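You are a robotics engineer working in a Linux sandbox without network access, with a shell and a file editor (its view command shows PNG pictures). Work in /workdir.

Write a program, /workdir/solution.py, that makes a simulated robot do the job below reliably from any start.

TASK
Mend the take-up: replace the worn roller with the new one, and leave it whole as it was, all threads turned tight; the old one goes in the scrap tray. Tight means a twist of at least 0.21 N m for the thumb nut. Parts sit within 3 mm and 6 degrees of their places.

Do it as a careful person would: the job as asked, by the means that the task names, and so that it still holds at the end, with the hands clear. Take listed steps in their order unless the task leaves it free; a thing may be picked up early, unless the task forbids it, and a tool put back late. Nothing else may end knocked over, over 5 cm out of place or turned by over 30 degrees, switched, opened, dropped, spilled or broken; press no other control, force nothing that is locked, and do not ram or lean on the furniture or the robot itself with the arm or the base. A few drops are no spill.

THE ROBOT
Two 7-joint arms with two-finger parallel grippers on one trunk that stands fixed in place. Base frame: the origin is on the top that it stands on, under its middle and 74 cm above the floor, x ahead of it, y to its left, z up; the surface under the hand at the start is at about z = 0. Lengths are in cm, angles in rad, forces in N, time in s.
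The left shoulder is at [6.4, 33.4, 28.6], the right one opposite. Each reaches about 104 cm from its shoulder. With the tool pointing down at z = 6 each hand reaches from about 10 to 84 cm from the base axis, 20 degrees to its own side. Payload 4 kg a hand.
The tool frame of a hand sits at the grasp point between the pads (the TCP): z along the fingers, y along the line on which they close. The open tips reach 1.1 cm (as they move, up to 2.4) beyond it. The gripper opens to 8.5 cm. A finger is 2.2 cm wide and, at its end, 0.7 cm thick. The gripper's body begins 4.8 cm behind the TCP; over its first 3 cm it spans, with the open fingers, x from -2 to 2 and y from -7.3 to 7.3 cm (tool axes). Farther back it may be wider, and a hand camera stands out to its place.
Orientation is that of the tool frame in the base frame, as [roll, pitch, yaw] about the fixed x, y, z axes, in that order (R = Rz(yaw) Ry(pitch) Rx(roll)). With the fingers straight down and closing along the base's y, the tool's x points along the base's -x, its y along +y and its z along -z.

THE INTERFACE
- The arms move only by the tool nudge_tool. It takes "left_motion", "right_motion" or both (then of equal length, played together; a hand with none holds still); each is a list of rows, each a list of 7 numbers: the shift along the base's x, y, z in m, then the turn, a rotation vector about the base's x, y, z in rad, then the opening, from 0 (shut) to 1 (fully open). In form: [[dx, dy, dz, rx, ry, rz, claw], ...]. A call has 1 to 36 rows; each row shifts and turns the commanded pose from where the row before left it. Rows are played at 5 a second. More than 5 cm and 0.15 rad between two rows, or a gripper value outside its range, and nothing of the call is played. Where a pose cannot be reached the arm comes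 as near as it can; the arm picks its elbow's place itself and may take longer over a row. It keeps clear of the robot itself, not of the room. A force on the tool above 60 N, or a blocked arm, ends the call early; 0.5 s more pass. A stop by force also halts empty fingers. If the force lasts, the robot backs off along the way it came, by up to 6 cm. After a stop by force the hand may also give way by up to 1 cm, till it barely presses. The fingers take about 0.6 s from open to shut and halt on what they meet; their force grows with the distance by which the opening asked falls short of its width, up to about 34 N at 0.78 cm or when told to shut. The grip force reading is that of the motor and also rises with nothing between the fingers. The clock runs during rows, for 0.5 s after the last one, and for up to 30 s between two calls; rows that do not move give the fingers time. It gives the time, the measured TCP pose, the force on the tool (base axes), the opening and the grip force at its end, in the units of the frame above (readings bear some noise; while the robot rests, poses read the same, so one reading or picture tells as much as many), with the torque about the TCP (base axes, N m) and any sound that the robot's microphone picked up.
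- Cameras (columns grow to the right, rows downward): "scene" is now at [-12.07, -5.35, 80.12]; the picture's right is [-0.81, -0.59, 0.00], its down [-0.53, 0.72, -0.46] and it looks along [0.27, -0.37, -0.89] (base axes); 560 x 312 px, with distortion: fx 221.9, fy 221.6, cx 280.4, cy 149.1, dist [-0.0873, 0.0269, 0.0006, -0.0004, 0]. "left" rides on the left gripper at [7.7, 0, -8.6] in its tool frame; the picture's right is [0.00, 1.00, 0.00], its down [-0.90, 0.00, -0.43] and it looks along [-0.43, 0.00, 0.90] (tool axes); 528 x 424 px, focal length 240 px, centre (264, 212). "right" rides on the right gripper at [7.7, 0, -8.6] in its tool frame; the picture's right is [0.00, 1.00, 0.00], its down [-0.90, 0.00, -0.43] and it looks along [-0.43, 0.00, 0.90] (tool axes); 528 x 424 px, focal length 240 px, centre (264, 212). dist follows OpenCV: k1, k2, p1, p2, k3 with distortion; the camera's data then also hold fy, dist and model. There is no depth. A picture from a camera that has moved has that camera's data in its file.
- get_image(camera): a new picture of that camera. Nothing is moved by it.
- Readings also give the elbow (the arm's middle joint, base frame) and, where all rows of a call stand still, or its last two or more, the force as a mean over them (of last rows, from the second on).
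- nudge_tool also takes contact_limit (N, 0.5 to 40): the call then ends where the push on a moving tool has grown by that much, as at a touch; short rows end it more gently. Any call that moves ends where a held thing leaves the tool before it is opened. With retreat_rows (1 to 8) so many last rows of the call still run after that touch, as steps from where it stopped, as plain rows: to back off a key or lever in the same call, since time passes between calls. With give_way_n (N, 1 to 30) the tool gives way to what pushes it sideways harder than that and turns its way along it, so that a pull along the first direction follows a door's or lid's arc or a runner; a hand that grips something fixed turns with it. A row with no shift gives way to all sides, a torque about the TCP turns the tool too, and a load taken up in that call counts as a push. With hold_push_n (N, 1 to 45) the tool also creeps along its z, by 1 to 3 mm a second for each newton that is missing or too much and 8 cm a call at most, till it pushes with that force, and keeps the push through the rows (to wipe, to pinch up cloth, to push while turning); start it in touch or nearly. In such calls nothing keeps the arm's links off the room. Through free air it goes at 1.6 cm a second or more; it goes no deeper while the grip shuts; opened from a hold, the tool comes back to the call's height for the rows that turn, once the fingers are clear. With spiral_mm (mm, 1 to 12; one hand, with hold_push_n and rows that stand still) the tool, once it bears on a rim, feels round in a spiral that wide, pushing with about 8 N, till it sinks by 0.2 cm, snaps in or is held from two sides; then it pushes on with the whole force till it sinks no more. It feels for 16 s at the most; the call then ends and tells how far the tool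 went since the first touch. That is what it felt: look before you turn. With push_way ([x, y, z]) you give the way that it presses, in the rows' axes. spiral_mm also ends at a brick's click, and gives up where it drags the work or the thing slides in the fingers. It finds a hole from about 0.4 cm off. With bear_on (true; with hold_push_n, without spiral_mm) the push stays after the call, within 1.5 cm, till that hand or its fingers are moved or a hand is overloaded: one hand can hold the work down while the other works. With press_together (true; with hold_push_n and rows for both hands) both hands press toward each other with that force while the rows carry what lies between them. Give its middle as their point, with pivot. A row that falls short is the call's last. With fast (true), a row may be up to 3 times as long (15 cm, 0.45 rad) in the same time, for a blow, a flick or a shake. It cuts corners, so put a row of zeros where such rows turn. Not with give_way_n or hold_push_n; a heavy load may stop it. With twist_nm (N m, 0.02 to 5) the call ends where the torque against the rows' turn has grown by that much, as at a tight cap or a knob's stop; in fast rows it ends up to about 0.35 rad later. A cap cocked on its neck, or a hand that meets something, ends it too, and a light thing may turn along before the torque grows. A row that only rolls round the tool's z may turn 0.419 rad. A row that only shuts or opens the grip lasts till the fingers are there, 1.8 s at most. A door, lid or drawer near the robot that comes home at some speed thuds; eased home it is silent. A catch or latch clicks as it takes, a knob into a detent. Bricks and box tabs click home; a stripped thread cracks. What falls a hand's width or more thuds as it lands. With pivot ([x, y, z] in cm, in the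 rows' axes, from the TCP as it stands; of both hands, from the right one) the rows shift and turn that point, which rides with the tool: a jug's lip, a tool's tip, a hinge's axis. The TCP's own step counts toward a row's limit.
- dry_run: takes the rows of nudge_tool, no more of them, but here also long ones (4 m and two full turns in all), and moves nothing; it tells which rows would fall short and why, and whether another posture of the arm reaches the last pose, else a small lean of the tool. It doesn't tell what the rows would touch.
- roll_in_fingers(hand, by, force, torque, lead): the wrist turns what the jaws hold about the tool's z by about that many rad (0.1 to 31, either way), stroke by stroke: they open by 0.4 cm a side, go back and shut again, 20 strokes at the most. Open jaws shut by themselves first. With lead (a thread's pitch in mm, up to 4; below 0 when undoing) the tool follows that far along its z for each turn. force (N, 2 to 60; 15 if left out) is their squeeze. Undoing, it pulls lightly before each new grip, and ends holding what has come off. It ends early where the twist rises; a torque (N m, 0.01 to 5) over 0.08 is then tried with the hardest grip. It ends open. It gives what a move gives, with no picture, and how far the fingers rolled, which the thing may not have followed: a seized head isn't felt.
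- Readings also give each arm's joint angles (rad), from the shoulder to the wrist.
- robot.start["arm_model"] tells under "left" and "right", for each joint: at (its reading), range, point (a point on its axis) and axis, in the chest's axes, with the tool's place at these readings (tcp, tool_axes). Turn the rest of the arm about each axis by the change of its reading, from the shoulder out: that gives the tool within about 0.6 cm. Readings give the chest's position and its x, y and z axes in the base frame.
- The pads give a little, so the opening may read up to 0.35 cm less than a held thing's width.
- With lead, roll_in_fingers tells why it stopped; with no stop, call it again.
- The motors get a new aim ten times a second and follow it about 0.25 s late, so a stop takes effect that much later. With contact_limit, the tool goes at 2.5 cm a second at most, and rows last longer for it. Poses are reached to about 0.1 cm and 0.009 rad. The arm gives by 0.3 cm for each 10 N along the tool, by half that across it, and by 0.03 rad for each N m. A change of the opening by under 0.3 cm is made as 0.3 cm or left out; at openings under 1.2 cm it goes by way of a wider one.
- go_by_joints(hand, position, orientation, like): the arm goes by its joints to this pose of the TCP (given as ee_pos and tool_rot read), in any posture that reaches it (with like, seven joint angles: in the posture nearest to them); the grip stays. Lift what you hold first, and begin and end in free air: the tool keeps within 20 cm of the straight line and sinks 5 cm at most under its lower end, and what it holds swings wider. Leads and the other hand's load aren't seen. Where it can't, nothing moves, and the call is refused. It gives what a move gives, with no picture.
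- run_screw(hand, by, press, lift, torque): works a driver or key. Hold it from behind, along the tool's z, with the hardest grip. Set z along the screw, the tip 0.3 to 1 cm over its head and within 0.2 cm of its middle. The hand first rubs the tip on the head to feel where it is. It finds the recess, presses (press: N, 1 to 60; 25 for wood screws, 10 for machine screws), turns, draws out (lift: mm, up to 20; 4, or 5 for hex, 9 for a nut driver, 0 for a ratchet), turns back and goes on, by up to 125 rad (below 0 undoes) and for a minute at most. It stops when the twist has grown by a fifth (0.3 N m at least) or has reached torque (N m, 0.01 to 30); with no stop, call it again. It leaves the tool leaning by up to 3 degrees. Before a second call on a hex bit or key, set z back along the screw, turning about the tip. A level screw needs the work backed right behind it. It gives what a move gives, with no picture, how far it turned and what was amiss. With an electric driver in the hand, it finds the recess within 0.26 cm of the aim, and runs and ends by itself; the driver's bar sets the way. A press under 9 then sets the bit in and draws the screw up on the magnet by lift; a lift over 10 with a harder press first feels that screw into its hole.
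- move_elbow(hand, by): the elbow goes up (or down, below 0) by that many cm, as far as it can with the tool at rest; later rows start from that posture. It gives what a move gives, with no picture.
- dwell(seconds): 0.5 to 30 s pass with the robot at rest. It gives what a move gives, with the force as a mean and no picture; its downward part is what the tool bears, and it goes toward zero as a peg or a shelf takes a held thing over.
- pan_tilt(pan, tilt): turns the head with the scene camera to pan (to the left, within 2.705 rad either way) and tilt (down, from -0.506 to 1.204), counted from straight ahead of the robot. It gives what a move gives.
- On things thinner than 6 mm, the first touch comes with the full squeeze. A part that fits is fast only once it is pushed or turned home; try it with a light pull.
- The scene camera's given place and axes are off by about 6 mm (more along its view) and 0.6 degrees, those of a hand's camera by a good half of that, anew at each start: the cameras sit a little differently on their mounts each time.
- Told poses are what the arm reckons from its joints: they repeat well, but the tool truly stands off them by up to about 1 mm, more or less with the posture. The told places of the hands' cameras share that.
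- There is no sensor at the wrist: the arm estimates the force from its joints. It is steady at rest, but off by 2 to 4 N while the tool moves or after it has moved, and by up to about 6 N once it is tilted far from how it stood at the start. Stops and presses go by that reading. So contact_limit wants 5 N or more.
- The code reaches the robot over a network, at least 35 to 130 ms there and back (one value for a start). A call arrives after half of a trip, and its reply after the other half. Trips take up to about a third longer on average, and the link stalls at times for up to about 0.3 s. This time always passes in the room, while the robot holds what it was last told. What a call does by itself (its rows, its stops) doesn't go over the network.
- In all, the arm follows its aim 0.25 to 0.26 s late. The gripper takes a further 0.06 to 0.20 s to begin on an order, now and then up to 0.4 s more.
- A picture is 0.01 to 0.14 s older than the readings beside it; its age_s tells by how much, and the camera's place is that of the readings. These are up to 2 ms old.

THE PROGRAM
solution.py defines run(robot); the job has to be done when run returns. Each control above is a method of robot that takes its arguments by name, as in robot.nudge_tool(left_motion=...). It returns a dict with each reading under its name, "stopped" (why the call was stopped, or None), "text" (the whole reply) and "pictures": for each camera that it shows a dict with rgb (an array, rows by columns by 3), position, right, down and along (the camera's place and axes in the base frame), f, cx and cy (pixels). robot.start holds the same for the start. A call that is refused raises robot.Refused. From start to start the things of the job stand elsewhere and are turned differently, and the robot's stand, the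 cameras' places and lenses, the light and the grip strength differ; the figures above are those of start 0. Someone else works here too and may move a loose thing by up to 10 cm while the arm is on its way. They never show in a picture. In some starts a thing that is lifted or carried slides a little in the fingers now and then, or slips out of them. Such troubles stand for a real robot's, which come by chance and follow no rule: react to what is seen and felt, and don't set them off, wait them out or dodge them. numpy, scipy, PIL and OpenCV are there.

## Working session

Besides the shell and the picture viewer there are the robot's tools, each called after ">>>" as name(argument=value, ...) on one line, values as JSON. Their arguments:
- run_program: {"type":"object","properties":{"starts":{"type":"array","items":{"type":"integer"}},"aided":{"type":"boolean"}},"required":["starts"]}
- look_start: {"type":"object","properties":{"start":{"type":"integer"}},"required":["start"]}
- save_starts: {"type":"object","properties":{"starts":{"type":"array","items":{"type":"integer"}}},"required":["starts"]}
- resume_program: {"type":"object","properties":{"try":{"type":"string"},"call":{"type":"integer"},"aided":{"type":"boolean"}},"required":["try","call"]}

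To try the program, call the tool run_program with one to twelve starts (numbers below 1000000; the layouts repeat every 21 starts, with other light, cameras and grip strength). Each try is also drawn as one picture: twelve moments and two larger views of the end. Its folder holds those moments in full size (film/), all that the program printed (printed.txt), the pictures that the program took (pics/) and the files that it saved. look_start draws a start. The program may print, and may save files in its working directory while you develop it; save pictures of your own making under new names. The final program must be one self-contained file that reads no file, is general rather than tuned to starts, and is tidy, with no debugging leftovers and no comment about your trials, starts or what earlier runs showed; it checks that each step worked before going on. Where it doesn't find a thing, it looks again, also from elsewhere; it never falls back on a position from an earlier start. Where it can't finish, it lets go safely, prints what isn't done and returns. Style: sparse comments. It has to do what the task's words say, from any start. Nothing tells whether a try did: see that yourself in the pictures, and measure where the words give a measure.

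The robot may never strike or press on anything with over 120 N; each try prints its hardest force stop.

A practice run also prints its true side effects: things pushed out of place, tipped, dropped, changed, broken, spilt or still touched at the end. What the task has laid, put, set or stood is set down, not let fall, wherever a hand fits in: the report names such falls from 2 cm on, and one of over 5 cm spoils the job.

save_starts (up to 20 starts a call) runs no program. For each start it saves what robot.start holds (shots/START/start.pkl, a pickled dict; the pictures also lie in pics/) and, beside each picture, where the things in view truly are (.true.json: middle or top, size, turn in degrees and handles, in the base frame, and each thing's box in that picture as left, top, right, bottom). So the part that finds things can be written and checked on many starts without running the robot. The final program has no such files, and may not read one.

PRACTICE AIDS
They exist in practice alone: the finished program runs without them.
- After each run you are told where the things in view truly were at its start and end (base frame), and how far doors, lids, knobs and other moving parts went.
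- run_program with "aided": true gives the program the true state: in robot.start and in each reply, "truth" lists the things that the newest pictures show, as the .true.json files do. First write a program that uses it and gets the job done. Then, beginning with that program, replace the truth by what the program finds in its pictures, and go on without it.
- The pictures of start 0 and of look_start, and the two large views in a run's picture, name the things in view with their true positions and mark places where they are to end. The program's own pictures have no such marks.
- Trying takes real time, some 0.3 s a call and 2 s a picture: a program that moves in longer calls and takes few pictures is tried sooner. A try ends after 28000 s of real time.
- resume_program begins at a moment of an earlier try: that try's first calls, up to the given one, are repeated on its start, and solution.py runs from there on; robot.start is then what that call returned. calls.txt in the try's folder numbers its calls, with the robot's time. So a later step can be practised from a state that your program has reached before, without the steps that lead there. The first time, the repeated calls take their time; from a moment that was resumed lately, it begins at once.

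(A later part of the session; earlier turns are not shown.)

```bash
cd /workdir && cat src/e_cell.py
```

```text
# ---------------------------------------------------------------- knowing where things are

# How far a pose may be from where it is expected: shifts, then turns.
ON_BENCH = np.array([0.6, 0.6, 0.1, 0.004, 0.004, 0.06])
IN_FRAME = np.array([0.15, 0.15, 0.3, 0.03, 0.03, 0.03])
IN_HAND = np.array([0.35, 0.1, 0.3, 0.03, 0.08, 0.02])
CAMERA_MOUNT = np.array([0.35, 0.35, 0.5, 0.008, 0.008, 0.008])
LIKELY, SURE = 0.5, 0.8
GROUND = np.insert(np.dstack(np.meshgrid(*[np.arange(-80.0, 81)] * 2)), 2, 0, axis=2)


class Cell:
    """The robot, the things round it, and the looking that keeps track of them."""

    def __init__(self, robot):
        self.robot, self.reading = robot, robot.start
        self.arms = [Arm(self, "left"), Arm(self, "right")]
        self.fixtures = [(shape, np.eye(4)) for shape in [mast_shape()] + [arm.column for arm in self.arms]]
        self.wall = []
        self.frame, self.tray = Thing("take-up", frame_shape()), Thing("scrap tray", tray_shape())
        self.leaflet = Thing("leaflet", leaflet_shape(), period=2 * np.pi)
        self.worn, self.new = roller("worn roller", "brown", 3.7), roller("new roller", "blue", 3.7)
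        self.steel, self.bar = roller("steel roller", "shiny", 7.9), bridge_bar()
        self.nuts = [thumb_nut("first thumb nut", -1), thumb_nut("second thumb nut", 1)]
        self.parts = [self.new, self.worn, self.steel, self.bar, *self.nuts]
        self.things = [self.leaflet, self.frame, self.tray, *self.parts]
        for part in self.parts[1:]:
            part.T, part.holder = part.seat, self.frame
        self.bench_votes = np.zeros(GROUND.shape[:2], np.float32)
        self.rng = np.random.default_rng(0)

    def call(self, control, **arguments):
        self.reading = getattr(self.robot, control)(**arguments)
        return self.reading

    def other(self, arm):
        return self.arms[arm is self.arms[0]]

    def placed(self, *skip):
        """Shape and pose of each thing whose place is known."""
        known = [t for t in self.things if t.T is not None and (t.holder is not self.frame or self.frame.T is not None)]
        return [(t.shape, t.where) for t in known if t not in skip]

    def obstacles(self, arm, *skip, at_rest=False):
        return self.fixtures + self.wall + [(self.other(arm).body(at_rest), np.eye(4))] + self.placed(arm.load, *skip)

    def whole(self):
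        """The take-up with the parts that are in it, as one thing."""
        members = [(part.shape, part.T) for part in self.parts if part.holder is self.frame]
        return Thing(self.frame.name, joined([(self.frame.shape, np.eye(4))] + members))

    def screens(self, thing):
        inside = [part for part in self.parts if part.holder is thing]
        return self.placed(thing, *inside)

    # ---- pictures

    def develop(self, picture, arm):
        hands = [(gripper_shape(round(a.width, 1)), a.tool) if a is arm else (a.body(), np.eye(4)) for a in self.arms]
        return Shot(picture, self.fixtures + hands, arm.camera_fix if arm else np.eye(4))

    def shoot(self, arm=None):
        self.call("dwell", seconds=0.5)
        camera = arm.side if arm else "scene"
        return self.develop(self.robot.get_image(camera=camera)["pictures"][camera], arm)

    def glance(self, point):
        """A picture from the head, turned toward a point."""
        x, y, z = np.r_[point[:2], 0] - self.robot.start["pictures"]["scene"]["position"]
        self.call("pan_tilt", pan=float(np.clip(np.arctan2(y, x), -2.7, 2.7)),
                  tilt=float(min(np.arctan2(-z, np.hypot(x, y)), 1.2)))
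        return self.shoot()

    def views(self, arm, point, distance):
        """Clear tool poses, one for each heading, that show a point well above the fingers."""
        yaws = np.arange(0, 2 * np.pi, np.pi / 8)
        options = [(yaw, pitch, ahead) for pitch in (0, -0.25, 0.25, -0.5) for ahead in (0.15, -0.1, 0.4) for yaw in yaws]
        T = np.array([tool_pose(point, yaw, pitch) @ pose((ahead * distance - 4, 0, -distance))
                      for yaw, pitch, ahead in options])
        obstacles = self.obstacles(arm, at_rest=True)
        good = (arm.posture(T)[2] > 1) & (arm.clearance(T, obstacles, FULL_OPENING) > 2.5)
        best = {}
        for (yaw, *_), tool in zip(itertools.compress(options, good), T[good]):
            eye = carry(tool, np.array([7.7, 0, -8.6]))
            if all(shape.depth(carry(inv(at), eye), carry(inv(at), point[None])).min() > 0.8 for shape, at in obstacles):
                best.setdefault(yaw, tool)
        return list(best.values())

    def take_turn(self, arm):
        """Make room for an arm by sending the other one to its rest."""
        other = self.other(arm)
        if gap(other.tool, other.rest) > 3 and not other.go(other.rest):
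            raise Setback(f"the {other.side} arm cannot get out of the way")

    def look_at(self, point, distance):
        """A picture of a point from whichever hand can get a view of it."""
        for arm in sorted(self.arms, key=lambda a: gap(a.tool, pose(point)) + 30 * (gap(a.tool, a.rest) < 3)):
            views = self.views(arm, point, distance)
            views.sort(key=lambda T: np.linalg.norm(rotvec(inv(arm.tool) @ T)) + self.rng.uniform(0, 2))
            if views:
                self.take_turn(arm)
                arm.set_opening(FULL_OPENING)
                if any(arm.go(view) for view in views[:4]):
                    return self.shoot(arm)
        return None

    def map_bench(self, shots):
        for shot in shots:
            uv, depth = shot.project(GROUND)
            seen = shot.shows(uv, depth, cv2.erode(shot.depths(self.placed()), np.ones((3, 3))))
            self.bench_votes += np.minimum(sample(shot.signs["bench"], uv), 0.6) * seen

    def bench_margins(self):
        """How far each place is from the end of what was seen as bench or lies between things on it."""
        feet = np.vstack([carry(T, shape.corners) for shape, T in self.fixtures + self.placed()])
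        sides = ConvexHull(feet[feet[:, 2] < 1, :2]).equations
        between_things = (GROUND[..., :2] @ sides[:, :2].T + sides[:, 2]).max(-1) < 1
        bench = np.uint8(between_things | (cv2.medianBlur(self.bench_votes, 5) > 0.2))
        pieces = cv2.connectedComponents(cv2.morphologyEx(bench, cv2.MORPH_OPEN, np.ones((7, 7))))[1]
        return cv2.distanceTransform(np.uint8(pieces == np.median(pieces[between_things])), cv2.DIST_L2, 5)

    # ---- finding things

    def fit(self, shape, guess, shot, screens, spread, axes=np.eye(4), spin=0.0, tries=5):
        """The likeness and pose of the best fit from a guess and from poses round it."""
        best, middle = (0.0, guess), pose(guess[:3, 3], rotvec(axes))
        for i in range(tries):
            off = self.rng.normal(0, spread) * (i > 0)
            start = middle @ pose(off[:3], off[3:]) @ inv(middle) @ guess @ flat(0, 0, 0, spin * i)
            T = refine(shape, start, [shot], screens, spread, axes=axes)[0]
            best = max(best, (shot.likeness(shape, T, screens), T), key=lambda b: b[0])
            if best[0] > SURE and (i >= 2 or not spin):
                break
        return best

    def match(self, thing, shot):
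        """The likeness and pose of a thing near where it is thought to be."""
        held, seated = thing.holder in self.arms, thing.holder is self.frame
        guess = thing.where if thing.holder else thing.resting(thing.where)
        return self.fit(thing.shape, guess, shot, self.placed(thing),
                        IN_HAND if held else IN_FRAME if seated else ON_BENCH,
                        thing.holder.tool if held else np.eye(4), np.pi / 12 * (thing in self.nuts))

    def track(self, thing, shot):
        """Bring a thing's pose up to date; False if the picture does not show it near there."""
        likeness, T = self.match(thing, shot)
        if thing.holder is self.frame:
            return likeness > LIKELY and gap(T, thing.where) < 0.6
        if likeness > LIKELY:
            thing.put(T if thing.holder else thing.resting(T), thing.holder)
        return likeness > LIKELY

    def spot(self, thing, shots, around, radius):
        """Search pictures for a thing that rests on the bench."""
        model, screens, finds = self.whole() if thing is self.frame else thing, self.screens(thing), []
        for shot in shots:
            for score, guess in shot.candidates(model, screens, around, radius):
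                likeness, T = self.fit(model.shape, guess, shot, screens, ON_BENCH * (1, 1, 2, 1, 1, 1.5),
                                       spin=np.pi / 12 * (thing in self.nuts), tries=3)
                if likeness > LIKELY:
                    finds.append((likeness * score, T))
                if likeness > SURE:
                    break
        if not finds:
            return False
        T = max(finds, key=lambda f: f[0])[1]
        if thing.T is not None and thing.period == np.pi and abs(wrap(heading(T) - heading(thing.where))) > np.pi / 2:
            T = T @ flat(0, 0, 0, np.pi)
        thing.put(thing.resting(T))
        return True

    def find(self, thing, shots=(), hands=True):
        """Search these pictures for a thing, then look wherever it could still be hidden."""
        known = thing.T is not None
        around, radius = (thing.where[:3, 3], 30) if known else (np.array([22.0, 0, 0]), 62)
        steps = np.arange(-radius, radius + 1, 4.0)
        unseen = corners(around[0] + steps, around[1] + steps, (2,))
        unseen = unseen[np.linalg.norm((unseen - around)[:, :2], axis=1) < radius]
        for shape, T in self.fixtures + self.wall + self.screens(thing):
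            unseen = unseen[shape.distance(carry(inv(T), unseen), 2) > 1]
        pending = list(shots)
        for attempt in range(14):
            if pending and self.spot(thing, pending, around, radius):
                return
            for shot in pending:
                uv, depth = shot.project(unseen)
                margin = np.ones((5, 5))
                sharp = thing.size * shot.f > 18 * depth
                unseen = unseen[~(sharp & shot.shows(uv, depth, cv2.erode(shot.depths(self.screens(thing)), margin)))]
            if not len(unseen):
                break
            near = np.linalg.norm(unseen[:, None] - unseen, axis=2) < 10
            focus = around if known or self.frame.T is None else self.frame.T[:3, 3]
            best = (near.sum(1) ** 0.5 * np.exp(-np.linalg.norm(unseen - focus, axis=1) / (0.3 * radius))).argmax()
            shot = self.look_at(unseen[best], 18 + thing.size) if hands else self.glance(unseen[best])
            pending, unseen = [shot] if shot else [], unseen[np.linalg.norm(unseen - unseen[best], axis=1) > 5]
        raise Trouble(f"the {thing.name} is nowhere to be seen")

    def still_there(self, thing, shot):
        before = thing.where
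        return self.track(thing, shot) and gap(before, thing.where) < 1.5

    def calibrate(self, arm):
        """Learn how a hand's camera sits on its mount from views round the take-up; True if they agree."""
        model, shots, yaws = self.whole(), [], []
        self.take_turn(arm)
        for _ in range(4):
            views = self.views(arm, carry(self.frame.T, 7 * UP), 15)
            views = [T for T in views if all(abs(wrap(heading(T) - yaw)) > 1.1 for yaw in yaws)]
            views.sort(key=lambda T: 9 * (1 + T[2, 2]) + 0.2 * abs(wrap(heading(T) - heading(arm.tool))))
            if not any(arm.go(view) for view in views[:4]):
                break
            shot = self.shoot(arm)
            if not self.spot(self.frame, [shot], self.frame.T[:3, 3], 4):
                self.find(self.frame, [shot])
                return False
            shots.append(shot)
            yaws.append(heading(arm.tool))
        if len(shots) < 2:
            return False
        level = flat(*self.frame.T[:2, 3], 0, heading(self.frame.T))
        T, fix = refine(model.shape, level, shots, self.screens(self.frame), (1, 1, 0.03, 0.001, 0.001, 0.1),
                        (12, 9, 6, 4, 3, 2, 2), camera_spread=CAMERA_MOUNT)
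        self.frame.T, arm.camera_fix = T, arm.camera_fix @ fix
        for shot in shots:
            shot.camera = shot.camera @ fix
        self.map_bench(shots)
        return min(shot.likeness(model.shape, T, self.screens(self.frame)) for shot in shots) > LIKELY

    def survey(self):
        pictures = self.robot.start["pictures"]
        shots = [self.develop(pictures["scene"], None)] + [self.develop(pictures[a.side], a) for a in self.arms]
        self.find(self.leaflet, shots, hands=False)
        self.wall = self.wall_behind(self.leaflet)
        self.find(self.frame, shots, hands=False)
        for arm in self.arms:
            arm.rest = self.resting_pose(arm)
        self.find(self.tray, shots)
        self.find(self.new, shots)
        if abs(wrap(heading(self.new.T) - heading(self.frame.T))) > np.pi / 2:
            self.new.T = self.new.T @ flat(0, 0, 0, np.pi)
        self.map_bench(shots)

    def wall_behind(self, leaflet):
        """Nothing is known to be free behind the leaflet, but for the room the hands start in."""
        balls = hand_balls(FULL_OPENING)
        hands = max((carry(inv(leaflet.T) @ a.tool, balls[:, :3])[:, 1] + balls[:, 3]).max() for a in self.arms)
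        back, top = leaflet.shape.high[1:]
        return [(Shape([box((-150, 150), (back - 2, 60), (0, top - 2), drawn=False),
                        box((-150, 150), (max(back, hands + 1), 60), (0, 150), drawn=False)]), leaflet.T)]

    def resting_pose(self, arm):
        """A pose high up near the arm's start, well clear of the take-up and of the other arm."""
        start = arm.tool
        steps = np.arange(-24, 25, 4)
        T = np.array([tool_pose((x, y, 38), yaw) for x in start[0, 3] + steps for y in start[1, 3] + steps
                      for yaw in np.arange(0, 2 * np.pi, np.pi / 6)])
        room = np.minimum(arm.posture(T)[2], arm.clearance(T, self.obstacles(arm), FULL_OPENING))
        apart = np.linalg.norm(T[:, :2, 3] - self.frame.T[:2, 3], axis=1)
        outward = (T[:, :2, 0] * unit(T[:, :2, 3] - arm.shoulder[:2])).sum(1)
        return T[(5 * np.minimum(room, 4) + 0.2 * np.minimum(apart, 60) - 0.1 * np.linalg.norm(T[:, :3, 3] - start[:3, 3], axis=1) + outward).argmax()]
```

```bash
cd /workdir && cat src/f_job.py
```

```text
# ---------------------------------------------------------------- the job

class Goal:
    """Poses where a part may go: in a base thing's frame, or on the bare bench."""

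    def __init__(self, poses, base=None, costs=0.0):
        self.poses, self.base = np.array(poses).reshape(-1, 4, 4), base
        self.costs = np.zeros(len(self.poses)) + costs

    @property
    def where(self):
        return self.poses if self.base is None else self.base.T @ self.poses


class Job(Cell):
    worker = None

    # ---- choosing arms, grasps and places

    def stand_off(self, part, base):
        """How far the open hand backs away from a part to look at it."""
        return 8.0 if base is not self.frame else max(8.0, 16.5 - part.seat[2, 3])

    def effort(self, arm, part, tools, base):
        """How awkward it is to hold a part at each of these tool poses; inf where it cannot be done."""
        back = pose(-UP * self.stand_off(part, base))
        cost = 6 * np.arccos(np.clip(-tools[:, 2, 2], -1, 1)) + 6 * np.abs(tools[:, 2, 1])
        good = (tools[:, 2, 2] < -0.55) & (np.abs(tools[:, 2, 1]) < 0.45)
        slack = np.minimum(arm.posture(tools[good])[2], arm.posture(tools[good] @ back)[2])
        cost[good] += 0.4 * np.maximum(3 - slack, 0)
        good[good] = slack > 0
        lifted = [p for p in self.parts if base is self.frame and p.holder is base and p.T[2, 3] > part.seat[2, 3] + 2]
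        obstacles = self.obstacles(arm, part, *lifted, at_rest=True)
        leeway = 0.4 if part is arm.load else 0.0
        good[good] = arm.clearance(tools[good], [], part.width) + leeway > (0.55 if base is self.tray else 0.15)
        room = np.minimum(*[arm.clearance(T[good], obstacles, part.width + 2.2, table=False)
                            for T in (tools, tools @ back)])
        cost[good] += 1.5 * np.maximum(2.5 - room, 0)
        good[good] = room + leeway > (0.3 if base else 0.8)
        for T in arm.refused:
            cost += 4 * (np.linalg.norm((tools - T)[:, :3] * (1, 1, 1, 0.15), axis=(1, 2)) < 0.6)
        return np.where(good, cost, np.inf)

    def least_effort(self, arm, part, places, holds):
        return np.min([np.full(len(places), np.inf)] + [self.effort(arm, part, places @ G, None) for G in holds], 0)

    def free_places(self, part, attitudes=None):
        """Bare places on the bench, the near and roomy ones at the least cost."""
        margins = self.bench_margins()
        places = GROUND[::2, ::2][margins[::2, ::2] > 4]
        booked = [(p.shape, p.booked) for p in self.parts if p.booked is not None and p is not part]
        others = self.fixtures + self.wall + self.placed(part) + booked

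        def room(points):
            cell = np.clip(np.rint(points - GROUND[0, 0]).astype(int), 0, len(GROUND) - 1)
            edge = margins[cell[..., 1], cell[..., 0]] - 1
            return np.min([edge] + [shape.distance(carry(inv(T), points), 7) for shape, T in others], 0)

        places = places[(room(places + UP) > 4) & (np.linalg.norm(places - self.frame.T[:3, 3], axis=1) < 42)]
        turns = [flat(0, 0, 0, yaw) @ rest for rest in attitudes or part.attitudes[:1]
                 for yaw in np.arange(0, 2 * np.pi, np.pi / 6)]
        T = np.tile(turns, (len(places), 1, 1))
        T[:, :3, 3] += np.repeat(places, len(turns), 0)
        outline = part.bulk[part.bulk[:, 2] == part.bulk[:, 2].min()] * (1, 1, 0)
        free = room(np.einsum("nij,mj->nmi", T[:, :3, :3], outline) + T[:, None, :3, 3]).min(1)
        way = np.linalg.norm(T[:, :2, 3] - part.where[:2, 3], axis=1)
        return Goal(T[free > 2.5], costs=(0.12 * way + 0.7 * np.maximum(5 - free, 0))[free > 2.5])

    def best_grasps(self, arm, part, where, base, count):
        cost = self.effort(arm, part, where @ part.grasps, base) + 2 * part.grasp_costs
        return [(part.grasps[i], cost[i]) for i in np.argsort(cost)[:count] if cost[i] < np.inf]

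    def moves(self, part, goal, count):
        """For each of the goal's poses the easiest way there in one go: cost, arm and grasp."""
        cost, ways = np.full(len(goal.poses), np.inf), np.empty(len(goal.poses), object)
        for arm in self.arms:
            if arm is self.worker or goal.base is not self.frame and part.holder is not self.frame:
                for grasp, first in self.best_grasps(arm, part, part.where, part.holder, count):
                    total = first + goal.costs + 3 * (arm is not self.worker)
                    useful = total < cost
                    total[useful] += self.effort(arm, part, goal.where[useful] @ grasp, goal.base)
                    for i in np.flatnonzero(total < cost):
                        cost[i], ways[i] = total[i], (arm, grasp)
        return cost, ways

    def plan(self, part, goal):
        """Arm, grasp and goal of the next move: straight there, or to a place for changing the grasp."""
        cost, ways = self.moves(part, goal, 8 if len(goal.poses) > 100 else 60)
        if cost.min(initial=np.inf) > 14:
            stops = self.free_places(part, part.attitudes)
            first, first_ways = self.moves(part, stops, 10)
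            onward = np.full(len(first), np.inf)
            for arm in [self.worker] if goal.base is self.frame else self.arms:
                for where in goal.where[np.argsort(goal.costs)[:3]]:
                    for grasp, last in self.best_grasps(arm, part, where, goal.base, 6):
                        open_ = first + last < (first + onward).min(initial=np.inf)
                        onward[open_] = np.minimum(
                            onward[open_], last + self.effort(arm, part, stops.poses[open_] @ grasp, None))
            if (first + onward).min(initial=np.inf) < cost.min(initial=np.inf) - 4:
                cost, ways, goal = first + onward, first_ways, stops
        if cost.min(initial=np.inf) == np.inf:
            raise Trouble(f"no arm can take the {part.name} where it has to go")
        return *ways[cost.argmin()], Goal(goal.poses[cost.argmin()], goal.base)

    def book_places(self):
        """Share out the bench beforehand, the choosiest parts first."""
        for part in (self.worn, self.bar, self.steel, *self.nuts):
            places = self.free_places(part)
            holds = [grasp for grasp, _ in self.best_grasps(self.worker, part, part.where, self.frame, 4)]
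            cost = places.costs + self.least_effort(self.worker, part, places.poses, holds)
            if part is self.worn:
                good = cost < np.inf
                cost[good] += self.least_effort(self.other(self.worker), part, places.poses[good],
                                                part.grasps[part.grasp_costs == 0][::2])
            if cost.min(initial=np.inf) < np.inf:
                part.booked = places.poses[cost.argmin()]

    # ---- picking up and setting down

    def back_off(self, arm, by):
        arm.slide(arm.tool @ pose(-by * UP), 1.5)

    def approach(self, arm, part, grasp, then=()):
        """Bring the open fingers round a part, checking on the way that the part is there."""
        self.take_turn(arm)
        arm.set_opening(part.width + 2.2)
        back = pose(-UP * self.stand_off(part, part.holder))
        if not arm.go(part.where @ grasp @ back, [part.where @ G for G in (grasp, *then)]):
            raise Setback(f"the {arm.side} arm cannot get at the {part.name}")
        start, planned = arm.tool, part.where
        for distance in (3.5, 0):
            shot = self.shoot(arm)
            if not all(self.still_there(thing, shot) for thing in (part.holder, part) if thing):
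                arm.slide(start, 1.5)
                raise Setback(f"the {part.name} is not where it was")
            where = pose(part.where[:3, 3] - planned[:3, 3]) @ planned if part in self.nuts else part.where
            tool = where @ grasp
            arm.settle(tool @ pose(-gap(arm.tool, tool) * UP), 0.1)
            tool = tool @ pose(-distance * UP)
            arm.slide(tool, 0.45, contact_limit=7)
            if gap(arm.tool, tool) > 0.4:
                arm.slide(start, 1.5)
                raise Setback(f"the fingers met something on their way to the {part.name}")

    def grip(self, arm, part, then=()):
        arm.play(arm.closing(0) + list(then))
        if abs(arm.width - part.width) > 0.45:
            raise Setback(f"the fingers missed the {part.name}")

    def clear_height(self, part, base):
        """The height of a part's middle at which it is free of what it rests in."""
        return (STUD_TOP + 1.5 if base is self.frame else 5.0 if base else 2.5) - part.shape.low[2]

    def lift(self, arm, part):
        """Lift the gripped part clear; False, with the part left in its place, if it holds fast."""
        base, start, where = part.holder, arm.tool, part.where
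        part.put(where, arm)
        part.T[1, 3], arm.load = 0, part
        limit = 6 if part in self.nuts else 14
        top = raised(start, max(self.clear_height(part, base) - where[2, 3], 2))
        if arm.slide(raised(start, 0.9), 0.15, contact_limit=limit) and arm.slide(top, 0.5, contact_limit=limit + 4):
            return True
        arm.slide(start, 0.3, contact_limit=10)
        arm.let_go().put(where, base)
        return False

    def aim(self, arm, part, goal):
        """Look at the held part and at what it goes into; returns the tool pose that puts it there."""
        shot = self.shoot(arm)
        if not self.track(part, shot):
            likeness, T = self.fit(part.shape, part.where, shot, self.placed(part), 3 * IN_HAND, arm.tool, tries=20)
            if likeness > LIKELY:
                part.put(T, arm)
        if goal.base and not (self.track(goal.base, shot) or self.spot(goal.base, [shot], goal.base.T[:3, 3], 14)):
            raise Setback(f"the {goal.base.name} is not where it was")
        tool = goal.where[0] @ inv(part.T)
        if part in self.nuts:
            spin = heading(arm.tool) - heading(tool)
            tool = pose(goal.where[0][:3, 3], spin * UP) @ pose(-goal.where[0][:3, 3]) @ tool
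        return tool

    def set_down(self, arm, part, goal):
        """Carry the held part to its goal, lower it there until it rests and let go."""
        seated, height = goal.base is self.frame, goal.where[0][2, 3]
        tool = goal.where[0] @ inv(part.T)
        for _ in range(3):
            if not arm.go(raised(tool, max(self.clear_height(part, goal.base) - height, 2)), [tool]):
                raise Setback(f"the {arm.side} arm cannot bring the {part.name} to its place")
            tool, before = self.aim(arm, part, goal), tool
            if gap(tool, before) < 1.5:
                break
        if goal.base and self.effort(arm, part, tool[None], goal.base)[0] == np.inf:
            raise Setback(f"the {part.name} sits badly in the fingers")
        over = part.entry + 0.5 - height if seated else 0.8
        for attempt in range(8 if seated else 1):
            arm.slide(raised(tool, over), 1.0, contact_limit=10)
            if seated:
                tool = self.aim(arm, part, goal)
                tool[:2, 3] += 0.05 * np.sqrt(attempt) * np.array([np.cos(2.4 * attempt), np.sin(2.4 * attempt)])
                arm.settle(raised(tool, over))
            if self.lower(arm, part, tool):
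                return self.release(arm, part, goal)
        arm.slide(raised(arm.tool, 3), 1.0)
        raise Setback(f"the {part.name} did not go down into its place")

    def lower(self, arm, part, tool):
        """Lower until the part bears; True if it got as far as it should."""
        for limit in (6, 9):
            left = arm.tool[2, 3] - tool[2, 3]
            rows = np.r_[[-0.4] * int(max(left - 0.4, 0) / 0.4), [-0.12] * 10]
            if limit == 6 and left > 2:
                rows = np.r_[[-0.2] * 8, rows[4:]]
            arm.play([[0, 0, z / 100, 0, 0, 0, arm.claw] for z in rows], contact_limit=limit)
            if arm.tool[2, 3] - tool[2, 3] < 0.3:
                return True
        return False

    def release(self, arm, part, goal):
        """Open, back away and check that the part stays."""
        arm.let_go().put(goal.where[0] if goal.base is self.frame else part.where, goal.base)
        arm.set_opening(part.width + 1.6)
        self.back_off(arm, self.stand_off(part, goal.base))
        shot = self.shoot(arm)
        if not all(self.still_there(thing, shot) for thing in (goal.base, part) if thing):
            raise Setback(f"the {part.name} did not stay where it was put")

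    def put_aside(self, arm):
        part = arm.load
        for _ in range(4):
            places = self.free_places(part, part.attitudes)
            cost = places.costs + self.effort(arm, part, places.poses @ inv(part.T), None)
            if cost.min(initial=np.inf) == np.inf:
                break
            try:
                return self.set_down(arm, part, Goal(places.poses[cost.argmin()]))
            except Setback:
                if not arm.load:
                    raise
        raise Trouble(f"there is no place to put the {part.name}")

    def recover(self, part):
        """After a setback: empty the hands, and make sure where the part and its holder are."""
        for arm in self.arms:
            if arm.load:
                return self.put_aside(arm)
            if gap(arm.tool, part.where) < 7.5:
                arm.set_opening(max(part.width + 2.2, arm.width))
                self.back_off(arm, self.stand_off(part, part.holder))
        shot = self.shoot(min(self.arms, key=lambda a: gap(a.tool, part.where)))
        if part.holder and not self.track(part.holder, shot):
            self.find(part.holder, [shot])
        if not (self.track(part, shot) or self.fell_back(part, shot)):
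            self.find(part, [shot])

    def fell_back(self, part, shot):
        """True if a part that slipped over the take-up has dropped into its place there."""
        where, holder = part.where, part.holder
        for T in self.in_frame(part).where[:1] if gap(where, self.frame.T) < 22 else []:
            part.put(T, self.frame)
            if self.track(part, shot):
                return True
        part.put(where, holder)
        return False

    def move(self, part, target):
        """Bring a part to the goal that `target` gives, by way of the bench if need be."""
        for _ in range(4):
            goal = target(part)
            if part.holder is goal.base:
                return
            arm, grasp, stop = self.plan(part, goal)
            self.approach(arm, part, grasp)
            self.grip(arm, part)
            if not self.lift(arm, part):
                raise Setback(f"the {part.name} is stuck")
            self.set_down(arm, part, stop)
        raise Trouble(f"the {part.name} could not be brought to its place")

    def in_tray(self, part):
        poses = [flat(x, 0, 0.4, yaw) @ part.attitudes[0] for x in (0, -1.5, 1.5) for yaw in (0, np.pi)]
        return Goal(poses, self.tray, [abs(T[0, 3]) for T in poses])

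    def in_frame(self, part):
        if part in self.nuts:
            return Goal([raised(part.seat, THREAD) @ flat(0, 0, 0, a) for a in np.arange(12) * np.pi / 6], self.frame)
        return Goal([part.seat, part.seat @ flat(0, 0, 0, np.pi)], self.frame, (0, 8))

    # ---- turning the nuts

    def take_nut(self, nut, sense):
        """Put the open fingers round a nut on its stud; returns the stroke that they can turn it by.

        A stroke is a whole number of the nut's lobes and a half, so that it shows if the nut follows.
        """
        arm, step = self.worker, nut.period / 6
        grasps = np.array([inv(nut.where) @ tool_pose(nut.where[:3, 3] + 1.7 * UP, i * step) for i in range(48)])
        cost = self.effort(arm, nut, nut.where @ grasps, self.frame)
        for count in (21, 15, 9, 3):
            worst = np.max([np.roll(cost, -sense * i) for i in range(count + 1)], 0)
            if worst.min() < (3 if count > 9 else np.inf):
                first, *then = grasps[(worst.argmin() + sense * np.arange(0, count + 1, 3)) % 48]
                self.approach(arm, nut, first, then)
                return sense * count * step
        raise Trouble(f"there is no room to turn the {nut.name}")

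    def turn_nut(self, nut, stroke):
        """One stroke with the fingers shut, following the thread."""
        out = nut.T[2, 3] - nut.seat[2, 3]
        rise = float(np.clip(out + PITCH * stroke / (2 * np.pi), 0, THREAD) - out)
        self.grip(self.worker, nut, self.worker.turning(stroke, rise, claw=0))
        nut.T = raised(nut.T, rise)
        return out + rise

    def swing_back(self, nut, stroke):
        arm = self.worker
        opening = arm.closing(nut.width + 1.2)
        arm.play(opening + arm.turning(-stroke, claw=opening[0][6]))

    def take_off(self, nut):
        if nut.holder is not self.frame:
            return
        stroke = self.take_nut(nut, 1)
        for _ in range(int(2 * np.pi * (THREAD / PITCH + 2) / stroke)):
            if self.turn_nut(nut, stroke) > THREAD - 0.001 and self.lift(self.worker, nut):
                return self.put_aside(self.worker)
            self.swing_back(nut, stroke)
        raise Setback(f"the {nut.name} does not come off")

    def screw_on(self, nut):
        """Turn a nut down until it stands still under the hardest grip for two strokes on end."""
        self.move(nut, self.in_frame)
        arm, stroke, yaws = self.worker, self.take_nut(nut, -1), []
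        for _ in range(int(2 * np.pi * (THREAD / PITCH + 3) / -stroke)):
            out = self.turn_nut(nut, stroke)
            self.swing_back(nut, stroke)
            if out < 0.001:
                likeness, T = self.match(nut, self.shoot(arm))
                yaws = yaws + [heading(T)] if likeness > LIKELY else []
                if len(yaws) > 2 and np.abs(wrap(np.diff(yaws[-3:]), nut.period)).max() < 0.15:
                    return self.back_off(arm, 8)
        raise Setback(f"the {nut.name} does not get tight")

    # ---- from start to end

    def persist(self, action, part):
        """Do a step, and after each setback take stock and go on with it."""
        for attempt in range(10):
            try:
                if attempt:
                    self.recover(part)
                action(part)
                part.booked = None
                return
            except Setback as setback:
                print(f"Trying again: {setback}.")
        raise Trouble(f"too much went wrong with the {part.name}")

    def prepare(self):
        self.survey()
        self.worker = max(self.arms, key=lambda arm: np.linalg.norm((arm.shoulder - self.frame.T[:3, 3])[:2]))
        for _ in range(3):
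            if self.calibrate(self.worker):
                return self.book_places()
        raise Trouble("there is no clear view of the take-up")

    def steps(self):
        def to(target):
            return lambda part: self.move(part, target)

        yield "find the things", self.prepare
        for text, action, parts in [("take off the {}", self.take_off, self.nuts),
                                    ("take out the {}", to(self.free_places), [self.bar, self.steel]),
                                    ("put the {} in the scrap tray", to(self.in_tray), [self.worn]),
                                    ("put in the {}", to(self.in_frame), [self.new, self.steel, self.bar]),
                                    ("screw the {} on tight", self.screw_on, self.nuts)]:
            for part in parts:
                yield text.format(part.name), functools.partial(self.persist, action, part)

    def stand_down(self):
        for arm in self.arms:
            if arm.load:
                self.put_aside(arm)
            arm.go(arm.rest)


def run(robot):
    job = Job(robot)
    steps = list(job.steps())
    try:
        while steps:
            steps[0][1]()
            steps.pop(0)
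        print("The take-up is mended.")
    except (Trouble, robot.Refused) as trouble:
        print(f"Stopped: {trouble}. Not done: {'; '.join(name for name, _ in steps)}.")
    job.stand_down()
```

```bash
cd /workdir && cat dev/debug.py dev/offline.py dev/t_plan.py dev/par.sh dev/build.sh dev/resume.sh dev/lg.sh dev/ed.py dev/x5.py dev/up.py
```

```text
# ---- practice logging
import time as _time
_LOG = open("log.txt", "w")
_J = [None]
_TRUTH = [[]]
_print = print
def log(*a):
    _LOG.write("%6.1f " % _J[0].reading["time_s"] + " ".join(str(x) for x in a) + "\n"); _LOG.flush()
def print(*a):
    log("PRINT", *a)
    if not str(a[0]).startswith(" "): _print("%.0f" % _J[0].reading["time_s"], *a)
def _r(v, n=2): return np.round(v, n).tolist()
def _err(t):
    key = {"take-up": "take-up frame", "leaflet": "take-up leaflet"}.get(t.name, "thumb nut" if "nut" in t.name else t.name)
    W = t.where
    c = [o for o in _TRUTH[0] if o["name"] == key and "centre" in o]
    if not c: return "at %s" % _r(W[:3, 3])
    o = min(c, key=lambda o: np.linalg.norm(np.array(o["centre"])[:2] - W[:2, 3]))
    d = W[:3, 3] - o["centre"]
    if not isinstance(t, Part): d[2] = W[2, 3]
    return "at %s err %s yaw %.1f tilt %.1f/%s" % (_r(W[:3, 3], 1), _r(d), np.degrees(wrap(heading(W) - np.radians(o["yaw"]), t.period)), np.degrees(np.arccos(min(1, W[2, 2]))), o.get("tilt"))
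def _wrap(cls, name, after=None, before=None):
    f = getattr(cls, name)
    def g(self, *a, **k):
        if before: before(self, *a, **k)
        r = f(self, *a, **k)
        if after: after(self, r, *a, **k)
        return r
    setattr(cls, name, g)
_L = [0]
class _Spy:
    def __init__(s, r): s._r = r; s.start = _STATE['start'] if _STATE else r.start; s.Refused = r.Refused; _TRUTH[0] = r.start.get("truth", []); s.n = 0
    def __getattr__(s, k):
        f = getattr(s._r, k)
        def g(**a):
            r = f(**a); s.n += 1
            if k == "get_image": _TRUTH[0] = r.get("truth", []); log("pic", s.n, a["camera"])
            elif k == "dry_run":
                if "every row is in reach" not in r["text"]: log("dry", r["text"][22:140].replace("\n", " "))
            else:
                extra = [l for l in r["text"].split("\n") if not l.startswith(("left", "right", "chest", "head", "time_s", "stopped", "stops so"))]
                if r["stopped"] or extra or "out of reach" in r["text"]: log("call", s.n, (r["stopped"] or "")[:95], extra)
            return r
        return g
_init = Job.__init__
def _new_init(self, robot):
    _J[0] = self; _init(self, _Spy(robot))
Job.__init__ = _new_init
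_wrap(Cell, "fit", lambda s, r, *a, **k: _L.__setitem__(0, r[0]))
_wrap(Cell, "track", lambda s, r, t, shot: log(" track", t.name, r, "L%.2f" % _L[0], _err(t), "rel %s" % _r(np.r_[t.T[:3, 3], rotvec(t.T) * (t.holder is s.frame)]) if t.holder else ""))
_wrap(Cell, "spot", lambda s, r, t, *a: log(" spot", t.name, r, "L%.2f" % _L[0], _err(t) if r else ""))
_wrap(Cell, "calibrate", lambda s, r, arm: log("calibrated", _r(arm.camera_fix[:3, 3]), _r(np.degrees(rotvec(arm.camera_fix))), _err(s.frame)))
_wrap(Job, "plan", lambda s, r, p, g: log("PLAN call", s.robot.n, p.name, r[0].side, "tilt", _r(np.degrees(np.arccos(min(1, -(p.where @ r[1])[2, 2]))), 0), "to", _r(r[2].where[0][:3, 3], 1), r[2].base and r[2].base.name))
_wrap(Cell, "match", lambda s, r, t, shot: log(" yaw", "L%.2f" % r[0], round(np.degrees(wrap(heading(r[1]) - heading(s.frame.T), np.pi / 4))), "z", _r(r[1][2, 3]), [(o["yaw"], o["centre"][2]) for o in _TRUTH[0] if o["name"] == "thumb nut" and np.linalg.norm(o["centre"] - r[1][:3, 3]) < 3]) if __import__("sys")._getframe(2).f_code.co_name == "screw_on" else None)
_wrap(Job, "lower", lambda s, r, arm, p, tool: log(" lower", r, _r(arm.tool[:3, 3] - tool[:3, 3]), _r(arm.read("contact_force"), 1)))
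_wrap(Job, "lift", lambda s, r, arm, p: log(" lift", r, arm.width, arm.read("gripper_force")))
_wrap(Job, "take_nut", lambda s, r, *a: log("NUT call", s.robot.n, "stroke", _r(np.degrees(r), 0)))
_wrap(Arm, "go", lambda s, r, goal, then=(): log(" go", s.side, r, _r(goal[:3, 3], 0), "off %.2f" % gap(s.tool, goal), "elbow", _r(s.read("elbow"), 0)) if not r or gap(s.tool, goal) > 0.3 else None)
import pickle as _pickle
def _dump(j, name, step=None):
    idx = lambda o: None if o is None else (j.things + j.arms).index(o)
    d = dict(n=j.robot.n, step=step, reading={k: v for k, v in j.reading.items() if k not in ("pictures", "truth")},
             start={k: ({c: {"position": p["position"]} for c, p in v.items()} if k == "pictures" else v) for k, v in j.robot.start.items() if k != "truth"},
             things=[{k: (idx(v) if k == "holder" else v) for k, v in vars(t).items() if k in ("T", "holder", "booked", "grasp_costs")} for t in j.things],
             arms=[dict(claw=a.claw, load=idx(a.load), camera_fix=a.camera_fix, rest=a.rest) for a in j.arms], worker=idx(j.worker), votes=np.float16(j.bench_votes))
    _pickle.dump(d, open(name, "wb"))
def _restore(j, d):
    obj = lambda i: None if i is None else (j.things + j.arms)[i]
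    for t, v in zip(j.things, d["things"]): vars(t).update(v); t.holder = obj(v["holder"])
    if j.leaflet.T is not None: j.wall = j.wall_behind(j.leaflet)
    for a, v in zip(j.arms, d["arms"]): vars(a).update(v); a.load = obj(v["load"])
    j.worker, j.bench_votes, j.reading = obj(d["worker"]), np.float32(d["votes"]), d["reading"]
_STATE = None
_steps = Job.steps
def _new_steps(self):
    if _STATE: _restore(self, _STATE); self.robot.n = _STATE["n"]
    for k, (name, f) in enumerate(_steps(self)):
        def g(k=k, name=name, f=f):
            log("STEP", k, name, "call", self.robot.n); _dump(self, "state%d.pkl" % k, k); f()
        if not _STATE or k >= _STATE["step"]: yield name, g
Job.steps = _new_steps
_tinit = Trouble.__init__
def _new_tinit(self, *a):
    _tinit(self, *a); _dump(_J[0], "trouble%d.pkl" % _J[0].robot.n); log("TROUBLE call", _J[0].robot.n, *a)
Trouble.__init__ = _new_tinit
import json,pickle,glob,os,sys,time
for f in('a_geometry','b_models','c_vision'):
    if os.path.exists(f'/workdir/src/{f}.py'): exec(compile(open(f'/workdir/src/{f}.py').read(),f,'exec'))
MOUNT=np.eye(4); MOUNT[:3,:3]=Rotation.from_matrix(np.array([[0,1,0],[-0.9026,0,-0.4305],[-0.4305,0,0.9026]]).T).as_matrix(); MOUNT[:3,3]=[7.7,0,-8.6]
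def picture(path):
    d=json.load(open(path[:-3]+'json')); d['rgb']=cv2.imread(path)[...,::-1].copy(); return d
def campose(d):
    T=np.eye(4); T[:3,:3]=Rotation.from_matrix(np.array([d['right'],d['down'],d['along']]).T).as_matrix(); T[:3,3]=d['position']; return T
def truth(st):
    out={}
    for c in('scene','left','right'):
        for o in json.load(open(f'/workdir/shots/{st}/pics/000_{c}.true.json'))['things']:
            if 'centre' in o: out[o['name']]=flat(*o['centre'][:2],o['centre'][2] if o['name'] in('new roller','bridge bar') else 0,np.radians(o['yaw']))
    out.setdefault('scrap tray',flat(25.8,-31,0,-np.pi/2) if st in(8,19) else flat(47.2,-39,0,-np.pi/4))
    return out
exec(compile(open('/workdir/src/d_arm.py').read(),'d_arm','exec'))
class Fake: pass
def fake_cell(st):
    c=Fake(); c.robot=Fake(); c.robot.start=c.reading=pickle.load(open(f'/workdir/shots/{st}/start.pkl','rb'))
    c.arms={k:Arm(c,k) for k in('left','right')}; return c
MAST=mast_shape(); I4=np.eye(4)
def start_shots(st):
    c=fake_cell(st); out={}
    for cam,p in c.reading['pictures'].items():
        scr=[(MAST,I4)]+[(a.column,I4) for a in c.arms.values()]+[(gripper_shape(8.5),a.tool) if k==cam else (a.body(),I4) for k,a in c.arms.items()]
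        out[cam]=Shot(p,scr,I4); out[cam].rgb=p['rgb']
    return out
def hand_shot(path,width,fix=I4):
    p=picture(path); tool=campose(p)@inv(MOUNT); s=Shot(p,[(gripper_shape(round(width,1)),tool),(MAST,I4)],fix); s.tool=tool; s.rgb=p['rgb']; return s
def overlay(shot,items,sc=2,screens=()):
    im=cv2.resize((np.clip(shot.tone**2-0.02,0,1)*255).astype(np.uint8)[...,::-1].copy(),None,fx=sc,fy=sc,interpolation=cv2.INTER_CUBIC)
    for k,(sh,T) in enumerate(items):
        _,uv,n=shot.edges(sh,T,items[:k]+items[k+1:]+list(screens))
        for q in uv: cv2.circle(im,tuple(np.round(((q+0.5)*sc-0.5)*16).astype(int)),12,[(0,0,255),(255,0,0),(255,0,255),(0,255,255),(255,255,0),(0,255,0)][k%6],-1,cv2.LINE_AA,4)
    return im
def whole_shape():
    return joined([(frame_shape(),I4),(roller_shape('brown'),flat(0,0,3.7)),(roller_shape('shiny'),flat(0,0,7.9)),(bar_shape(),flat(0,0,10.7))]+[(nut_shape(),flat(s*7.5,0,12.4)) for s in(-1,1)])
for f in('e_cell','f_job'): exec(compile(open(f'/workdir/src/{f}.py').read(),f,'exec'))
def true_job(st):
    r=Fake(); r.start=pickle.load(open(f'/workdir/shots/{st}/start.pkl','rb')); j=Job(r); t=truth(st)
    j.leaflet.T,j.frame.T,j.tray.T,j.new.T=[t[k] for k in('take-up leaflet','take-up frame','scrap tray','new roller')]
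    j.wall=j.wall_behind(j.leaflet)
    for a in j.arms: a.rest=j.resting_pose(a)
    j.worker=max(j.arms,key=lambda arm:np.linalg.norm((arm.shoulder-j.frame.T[:3,3])[:2])); return j
def load_job(path):
    src=open('/workdir/dev/debug.py').read(); a=src.index('def _restore'); exec(src[a:src.index('_STATE = None')],globals())
    d=pickle.load(open(path,'rb')); r=Fake(); r.start=d['start']; j=Job(r); _restore(j,d); return j
exec(open('/workdir/dev/offline.py').read())
import builtins
def simulate(st,tweak=None,draw_to=None):
    t0=time.time(); j=true_job(st); R=j.robot; j.reading=dict(j.reading); out=[]
    j.map_bench(start_shots(st).values())
    if tweak: tweak(j)
    def nudge_tool(**k):
        for arm in j.arms:
            rows=k.get(arm.side+'_motion')
            if rows is None: continue
            T=arm.tool
            for r in rows: T[:3,3]+=np.array(r[:3])*100; T[:3,:3]=pose(turn=r[3:6])[:3,:3]@T[:3,:3]
            w=rows[-1][6]*8.5
            if w==0: w=min(j.parts,key=lambda p:gap(p.where,T)).width
            j.reading.update({arm.side+'_ee_pos':T[:3,3],arm.side+'_tool_rot':Rotation.from_matrix(T[:3,:3]).as_euler('xyz'),arm.side+'_gripper_width':w,arm.side+'_elbow':arm.posture(T[None])[0][0],'stopped':None,'text':''})
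        return j.reading
    R.nudge_tool=nudge_tool; R.dry_run=lambda **k:{'text':'every row is in reach'}; R.Refused=ValueError
    j.shoot=lambda arm=None:None; j.match=lambda t,s:(1.0,t.where); j.lower=lambda arm,p,tool:arm.slide(tool)
    im=np.full((440,400,3),255,np.uint8); px=lambda P:np.c_[(50-P[:,1])*3.5,(75-P[:,0])*3.5].astype(np.int32)
    m=j.bench_margins(); im[cv2.remap(m,*np.float32(np.meshgrid(np.arange(400),np.arange(440))[::-1]*np.array(-1/3.5)+np.array([75+80,50+80])[:,None,None]),cv2.INTER_NEAREST)>0]=(200,230,200)
    def draw(sh,T,col): cv2.polylines(im,[cv2.convexHull(px(carry(T,sh.corners[carry(T,sh.corners)[:,2]<15])))],True,col,1)
    for sh,T in j.fixtures+j.placed(*j.parts[1:]): draw(sh,T,(0,0,0))
    tilt=lambda T:round(np.degrees(np.arccos(min(1,-T[2,2]))))
    lift,release,take=j.lift,j.release,j.take_nut
    def lift2(arm,p): out.append(f'{p.name[:3]}{arm.side[0].upper()}{tilt(arm.tool)}'); return lift(arm,p)
    def release2(arm,p,g):
        out[-1]+=f'/{tilt(arm.tool)}'; release(arm,p,g)
        if g.base is not j.frame: draw(p.shape,p.where,{'wor':(0,80,160),'new':(255,0,0),'bri':(0,200,220),'ste':(120,120,120)}.get(p.name[:3],(255,0,255)))
    def take2(n,s): r=take(n,s); out.append('%d'%np.degrees(r)); return r
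    j.lift,j.release,j.take_nut=lift2,release2,take2
    globals()['print']=lambda *a:out.append('['+a[0][14:]+']')
    try:
        j.take_turn(j.worker); j.book_places(); out.append(''.join('B' if p.booked is not None else '-' for p in j.parts[1:]))
        for name,f in list(j.steps())[1:]: f()
        j.stand_down()
    except Trouble as e: out.append('FAIL '+str(e))
    cv2.putText(im,str(st),(5,20),0,0.7,(0,0,255),2); cv2.imwrite(f'/tmp/plan{st}.png',im[:400]); builtins.print(st,*out,'%.0fs'%(time.time()-t0),flush=True)
    globals()['print']=builtins.print
    return j
if __name__=='__main__':
    for st in map(int,sys.argv[1:]): simulate(st)
#!/bin/bash
# par.sh script args...: the args split over two processes
export OMP_NUM_THREADS=1 OPENBLAS_NUM_THREADS=1; s=$1; shift; a=(); b=(); i=0
for x in "$@"; do if (( i++ % 2 )); then b+=($x); else a+=($x); fi; done
python3 $s "${a[@]}" > /tmp/pa.txt 2>&1 & python3 $s "${b[@]}" > /tmp/pb.txt 2>&1; wait; cat /tmp/pa.txt /tmp/pb.txt | sort -s -n -k1,1
#!/bin/bash
cd /workdir; cat src/[a-f]_*.py "$@" > solution.py; python3 -m py_compile solution.py && rm -rf __pycache__
#!/bin/bash
# resume.sh runs/NNN_startS step [extra files]: build a debug solution that goes on from that step
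cd /workdir; R=$1; K=$2; shift; shift
python3 - <<P
import base64,zlib,pickle
b=open('$R/state$K.pkl','rb').read()
open('/tmp/state.py','w').write('import base64 as _b, zlib as _z\n_STATE = _pickle.loads(_z.decompress(_b.b64decode(%r)))\n'%base64.b64encode(zlib.compress(b)))
print('resume at call',pickle.loads(b)['n'])
P
dev/build.sh dev/debug.py /tmp/state.py "$@"
#!/bin/bash
# lg.sh NNN [from-time]: short view of a run's log
f=$(ls -d /workdir/runs/$1*)/log.txt
awk -v t=${2:-0} -v u=${3:-1e9} '$1>=t && $1<=u' $f | grep -v " pic " | sed 's/stopped in row \([0-9]*\) ([a-z]* hand): the force on the tool changed.*/touch \1/; s/ tilt 0.0\/0//; s/thumb nut/nut/; s/, / /g; s/ True//' | uniq -f 1 | cut -c1-190
def sub(p,a,b,n=1):
    p='/workdir/'+p; s=open(p).read(); assert s.count(a)>=1,(p,a); assert n is None or s.count(a)==n,(p,a,s.count(a)); open(p,'w').write(s.replace(a,b))
def between(p,a,b,new):
    p='/workdir/'+p; s=open(p).read(); i=s.index(a); k=s.index(b,i); open(p,'w').write(s[:i]+new+s[k:])
A,B,C,D,E,F='src/a_geometry.py','src/b_models.py','src/c_vision.py','src/d_arm.py','src/e_cell.py','src/f_job.py'
G='dev/debug.py'
__name__='x'
exec(open('/workdir/dev/t_plan.py').read())
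go=Arm.go
class Stop(Exception): pass
def go2(s,goal,then=()):
    if go(s,goal,then): return True
    P=builtins.print; j=s.cell; np.set_printoptions(precision=1,suppress=True,linewidth=200)
    ends=np.stack([to_state(s.tool),to_state(goal)]); T=to_poses(ends); ob=j.obstacles(s); w=max(s.width,s.claw*8.5)
    P(s.side,s.load and s.load.name,(ends*[1,1,1,57.3,57.3,57.3]).round().tolist(),'clear',s.clearance(T,ob,w,s.own_load()),'slack',s.posture(T)[2])
    for e in ends:
        S=to_poses(between(e,e+[0,0,24,0,0,0],3,1)); P('  up clear',s.clearance(S,ob,w,s.own_load()),'slack',s.posture(S)[2])
    raise Stop
Arm.go=go2
for st in map(int,sys.argv[1:]):
    try: simulate(st)
    except Stop: builtins.print(st,'^')
import sys,cv2,numpy as np
# usage: up.py out scale [x0,y0,x1,y1] [rot] files...
a=sys.argv[1:]
out=a.pop(0); sc=float(a.pop(0)); box=None; rot=False; cols=2
while not a[0].endswith('.png'):
    t=a.pop(0)
    if t=='rot': rot=True
    elif t.startswith('c'): cols=int(t[1:])
    else: box=[int(v) for v in t.split(',')]
ims=[]
for f in a:
    im=cv2.imread(f)
    if box: im=im[box[1]:box[3],box[0]:box[2]]
    if rot: im=im[::-1,::-1]
    im=cv2.resize(im,None,fx=sc,fy=sc,interpolation=cv2.INTER_CUBIC)
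    cv2.putText(im,'/'.join(f.split('/')[-3::2])[-34:],(3,14),0,0.45,(255,255,0),1)
    ims.append(im)
cols=min(cols,len(ims))
H=max(i.shape[0] for i in ims); W=max(i.shape[1] for i in ims)
M=np.zeros((H*((len(ims)+cols-1)//cols),W*cols,3),np.uint8)
for k,i in enumerate(ims): M[H*(k//cols):H*(k//cols)+i.shape[0],W*(k%cols):W*(k%cols)+i.shape[1]]=i
cv2.imwrite(out,M)
```

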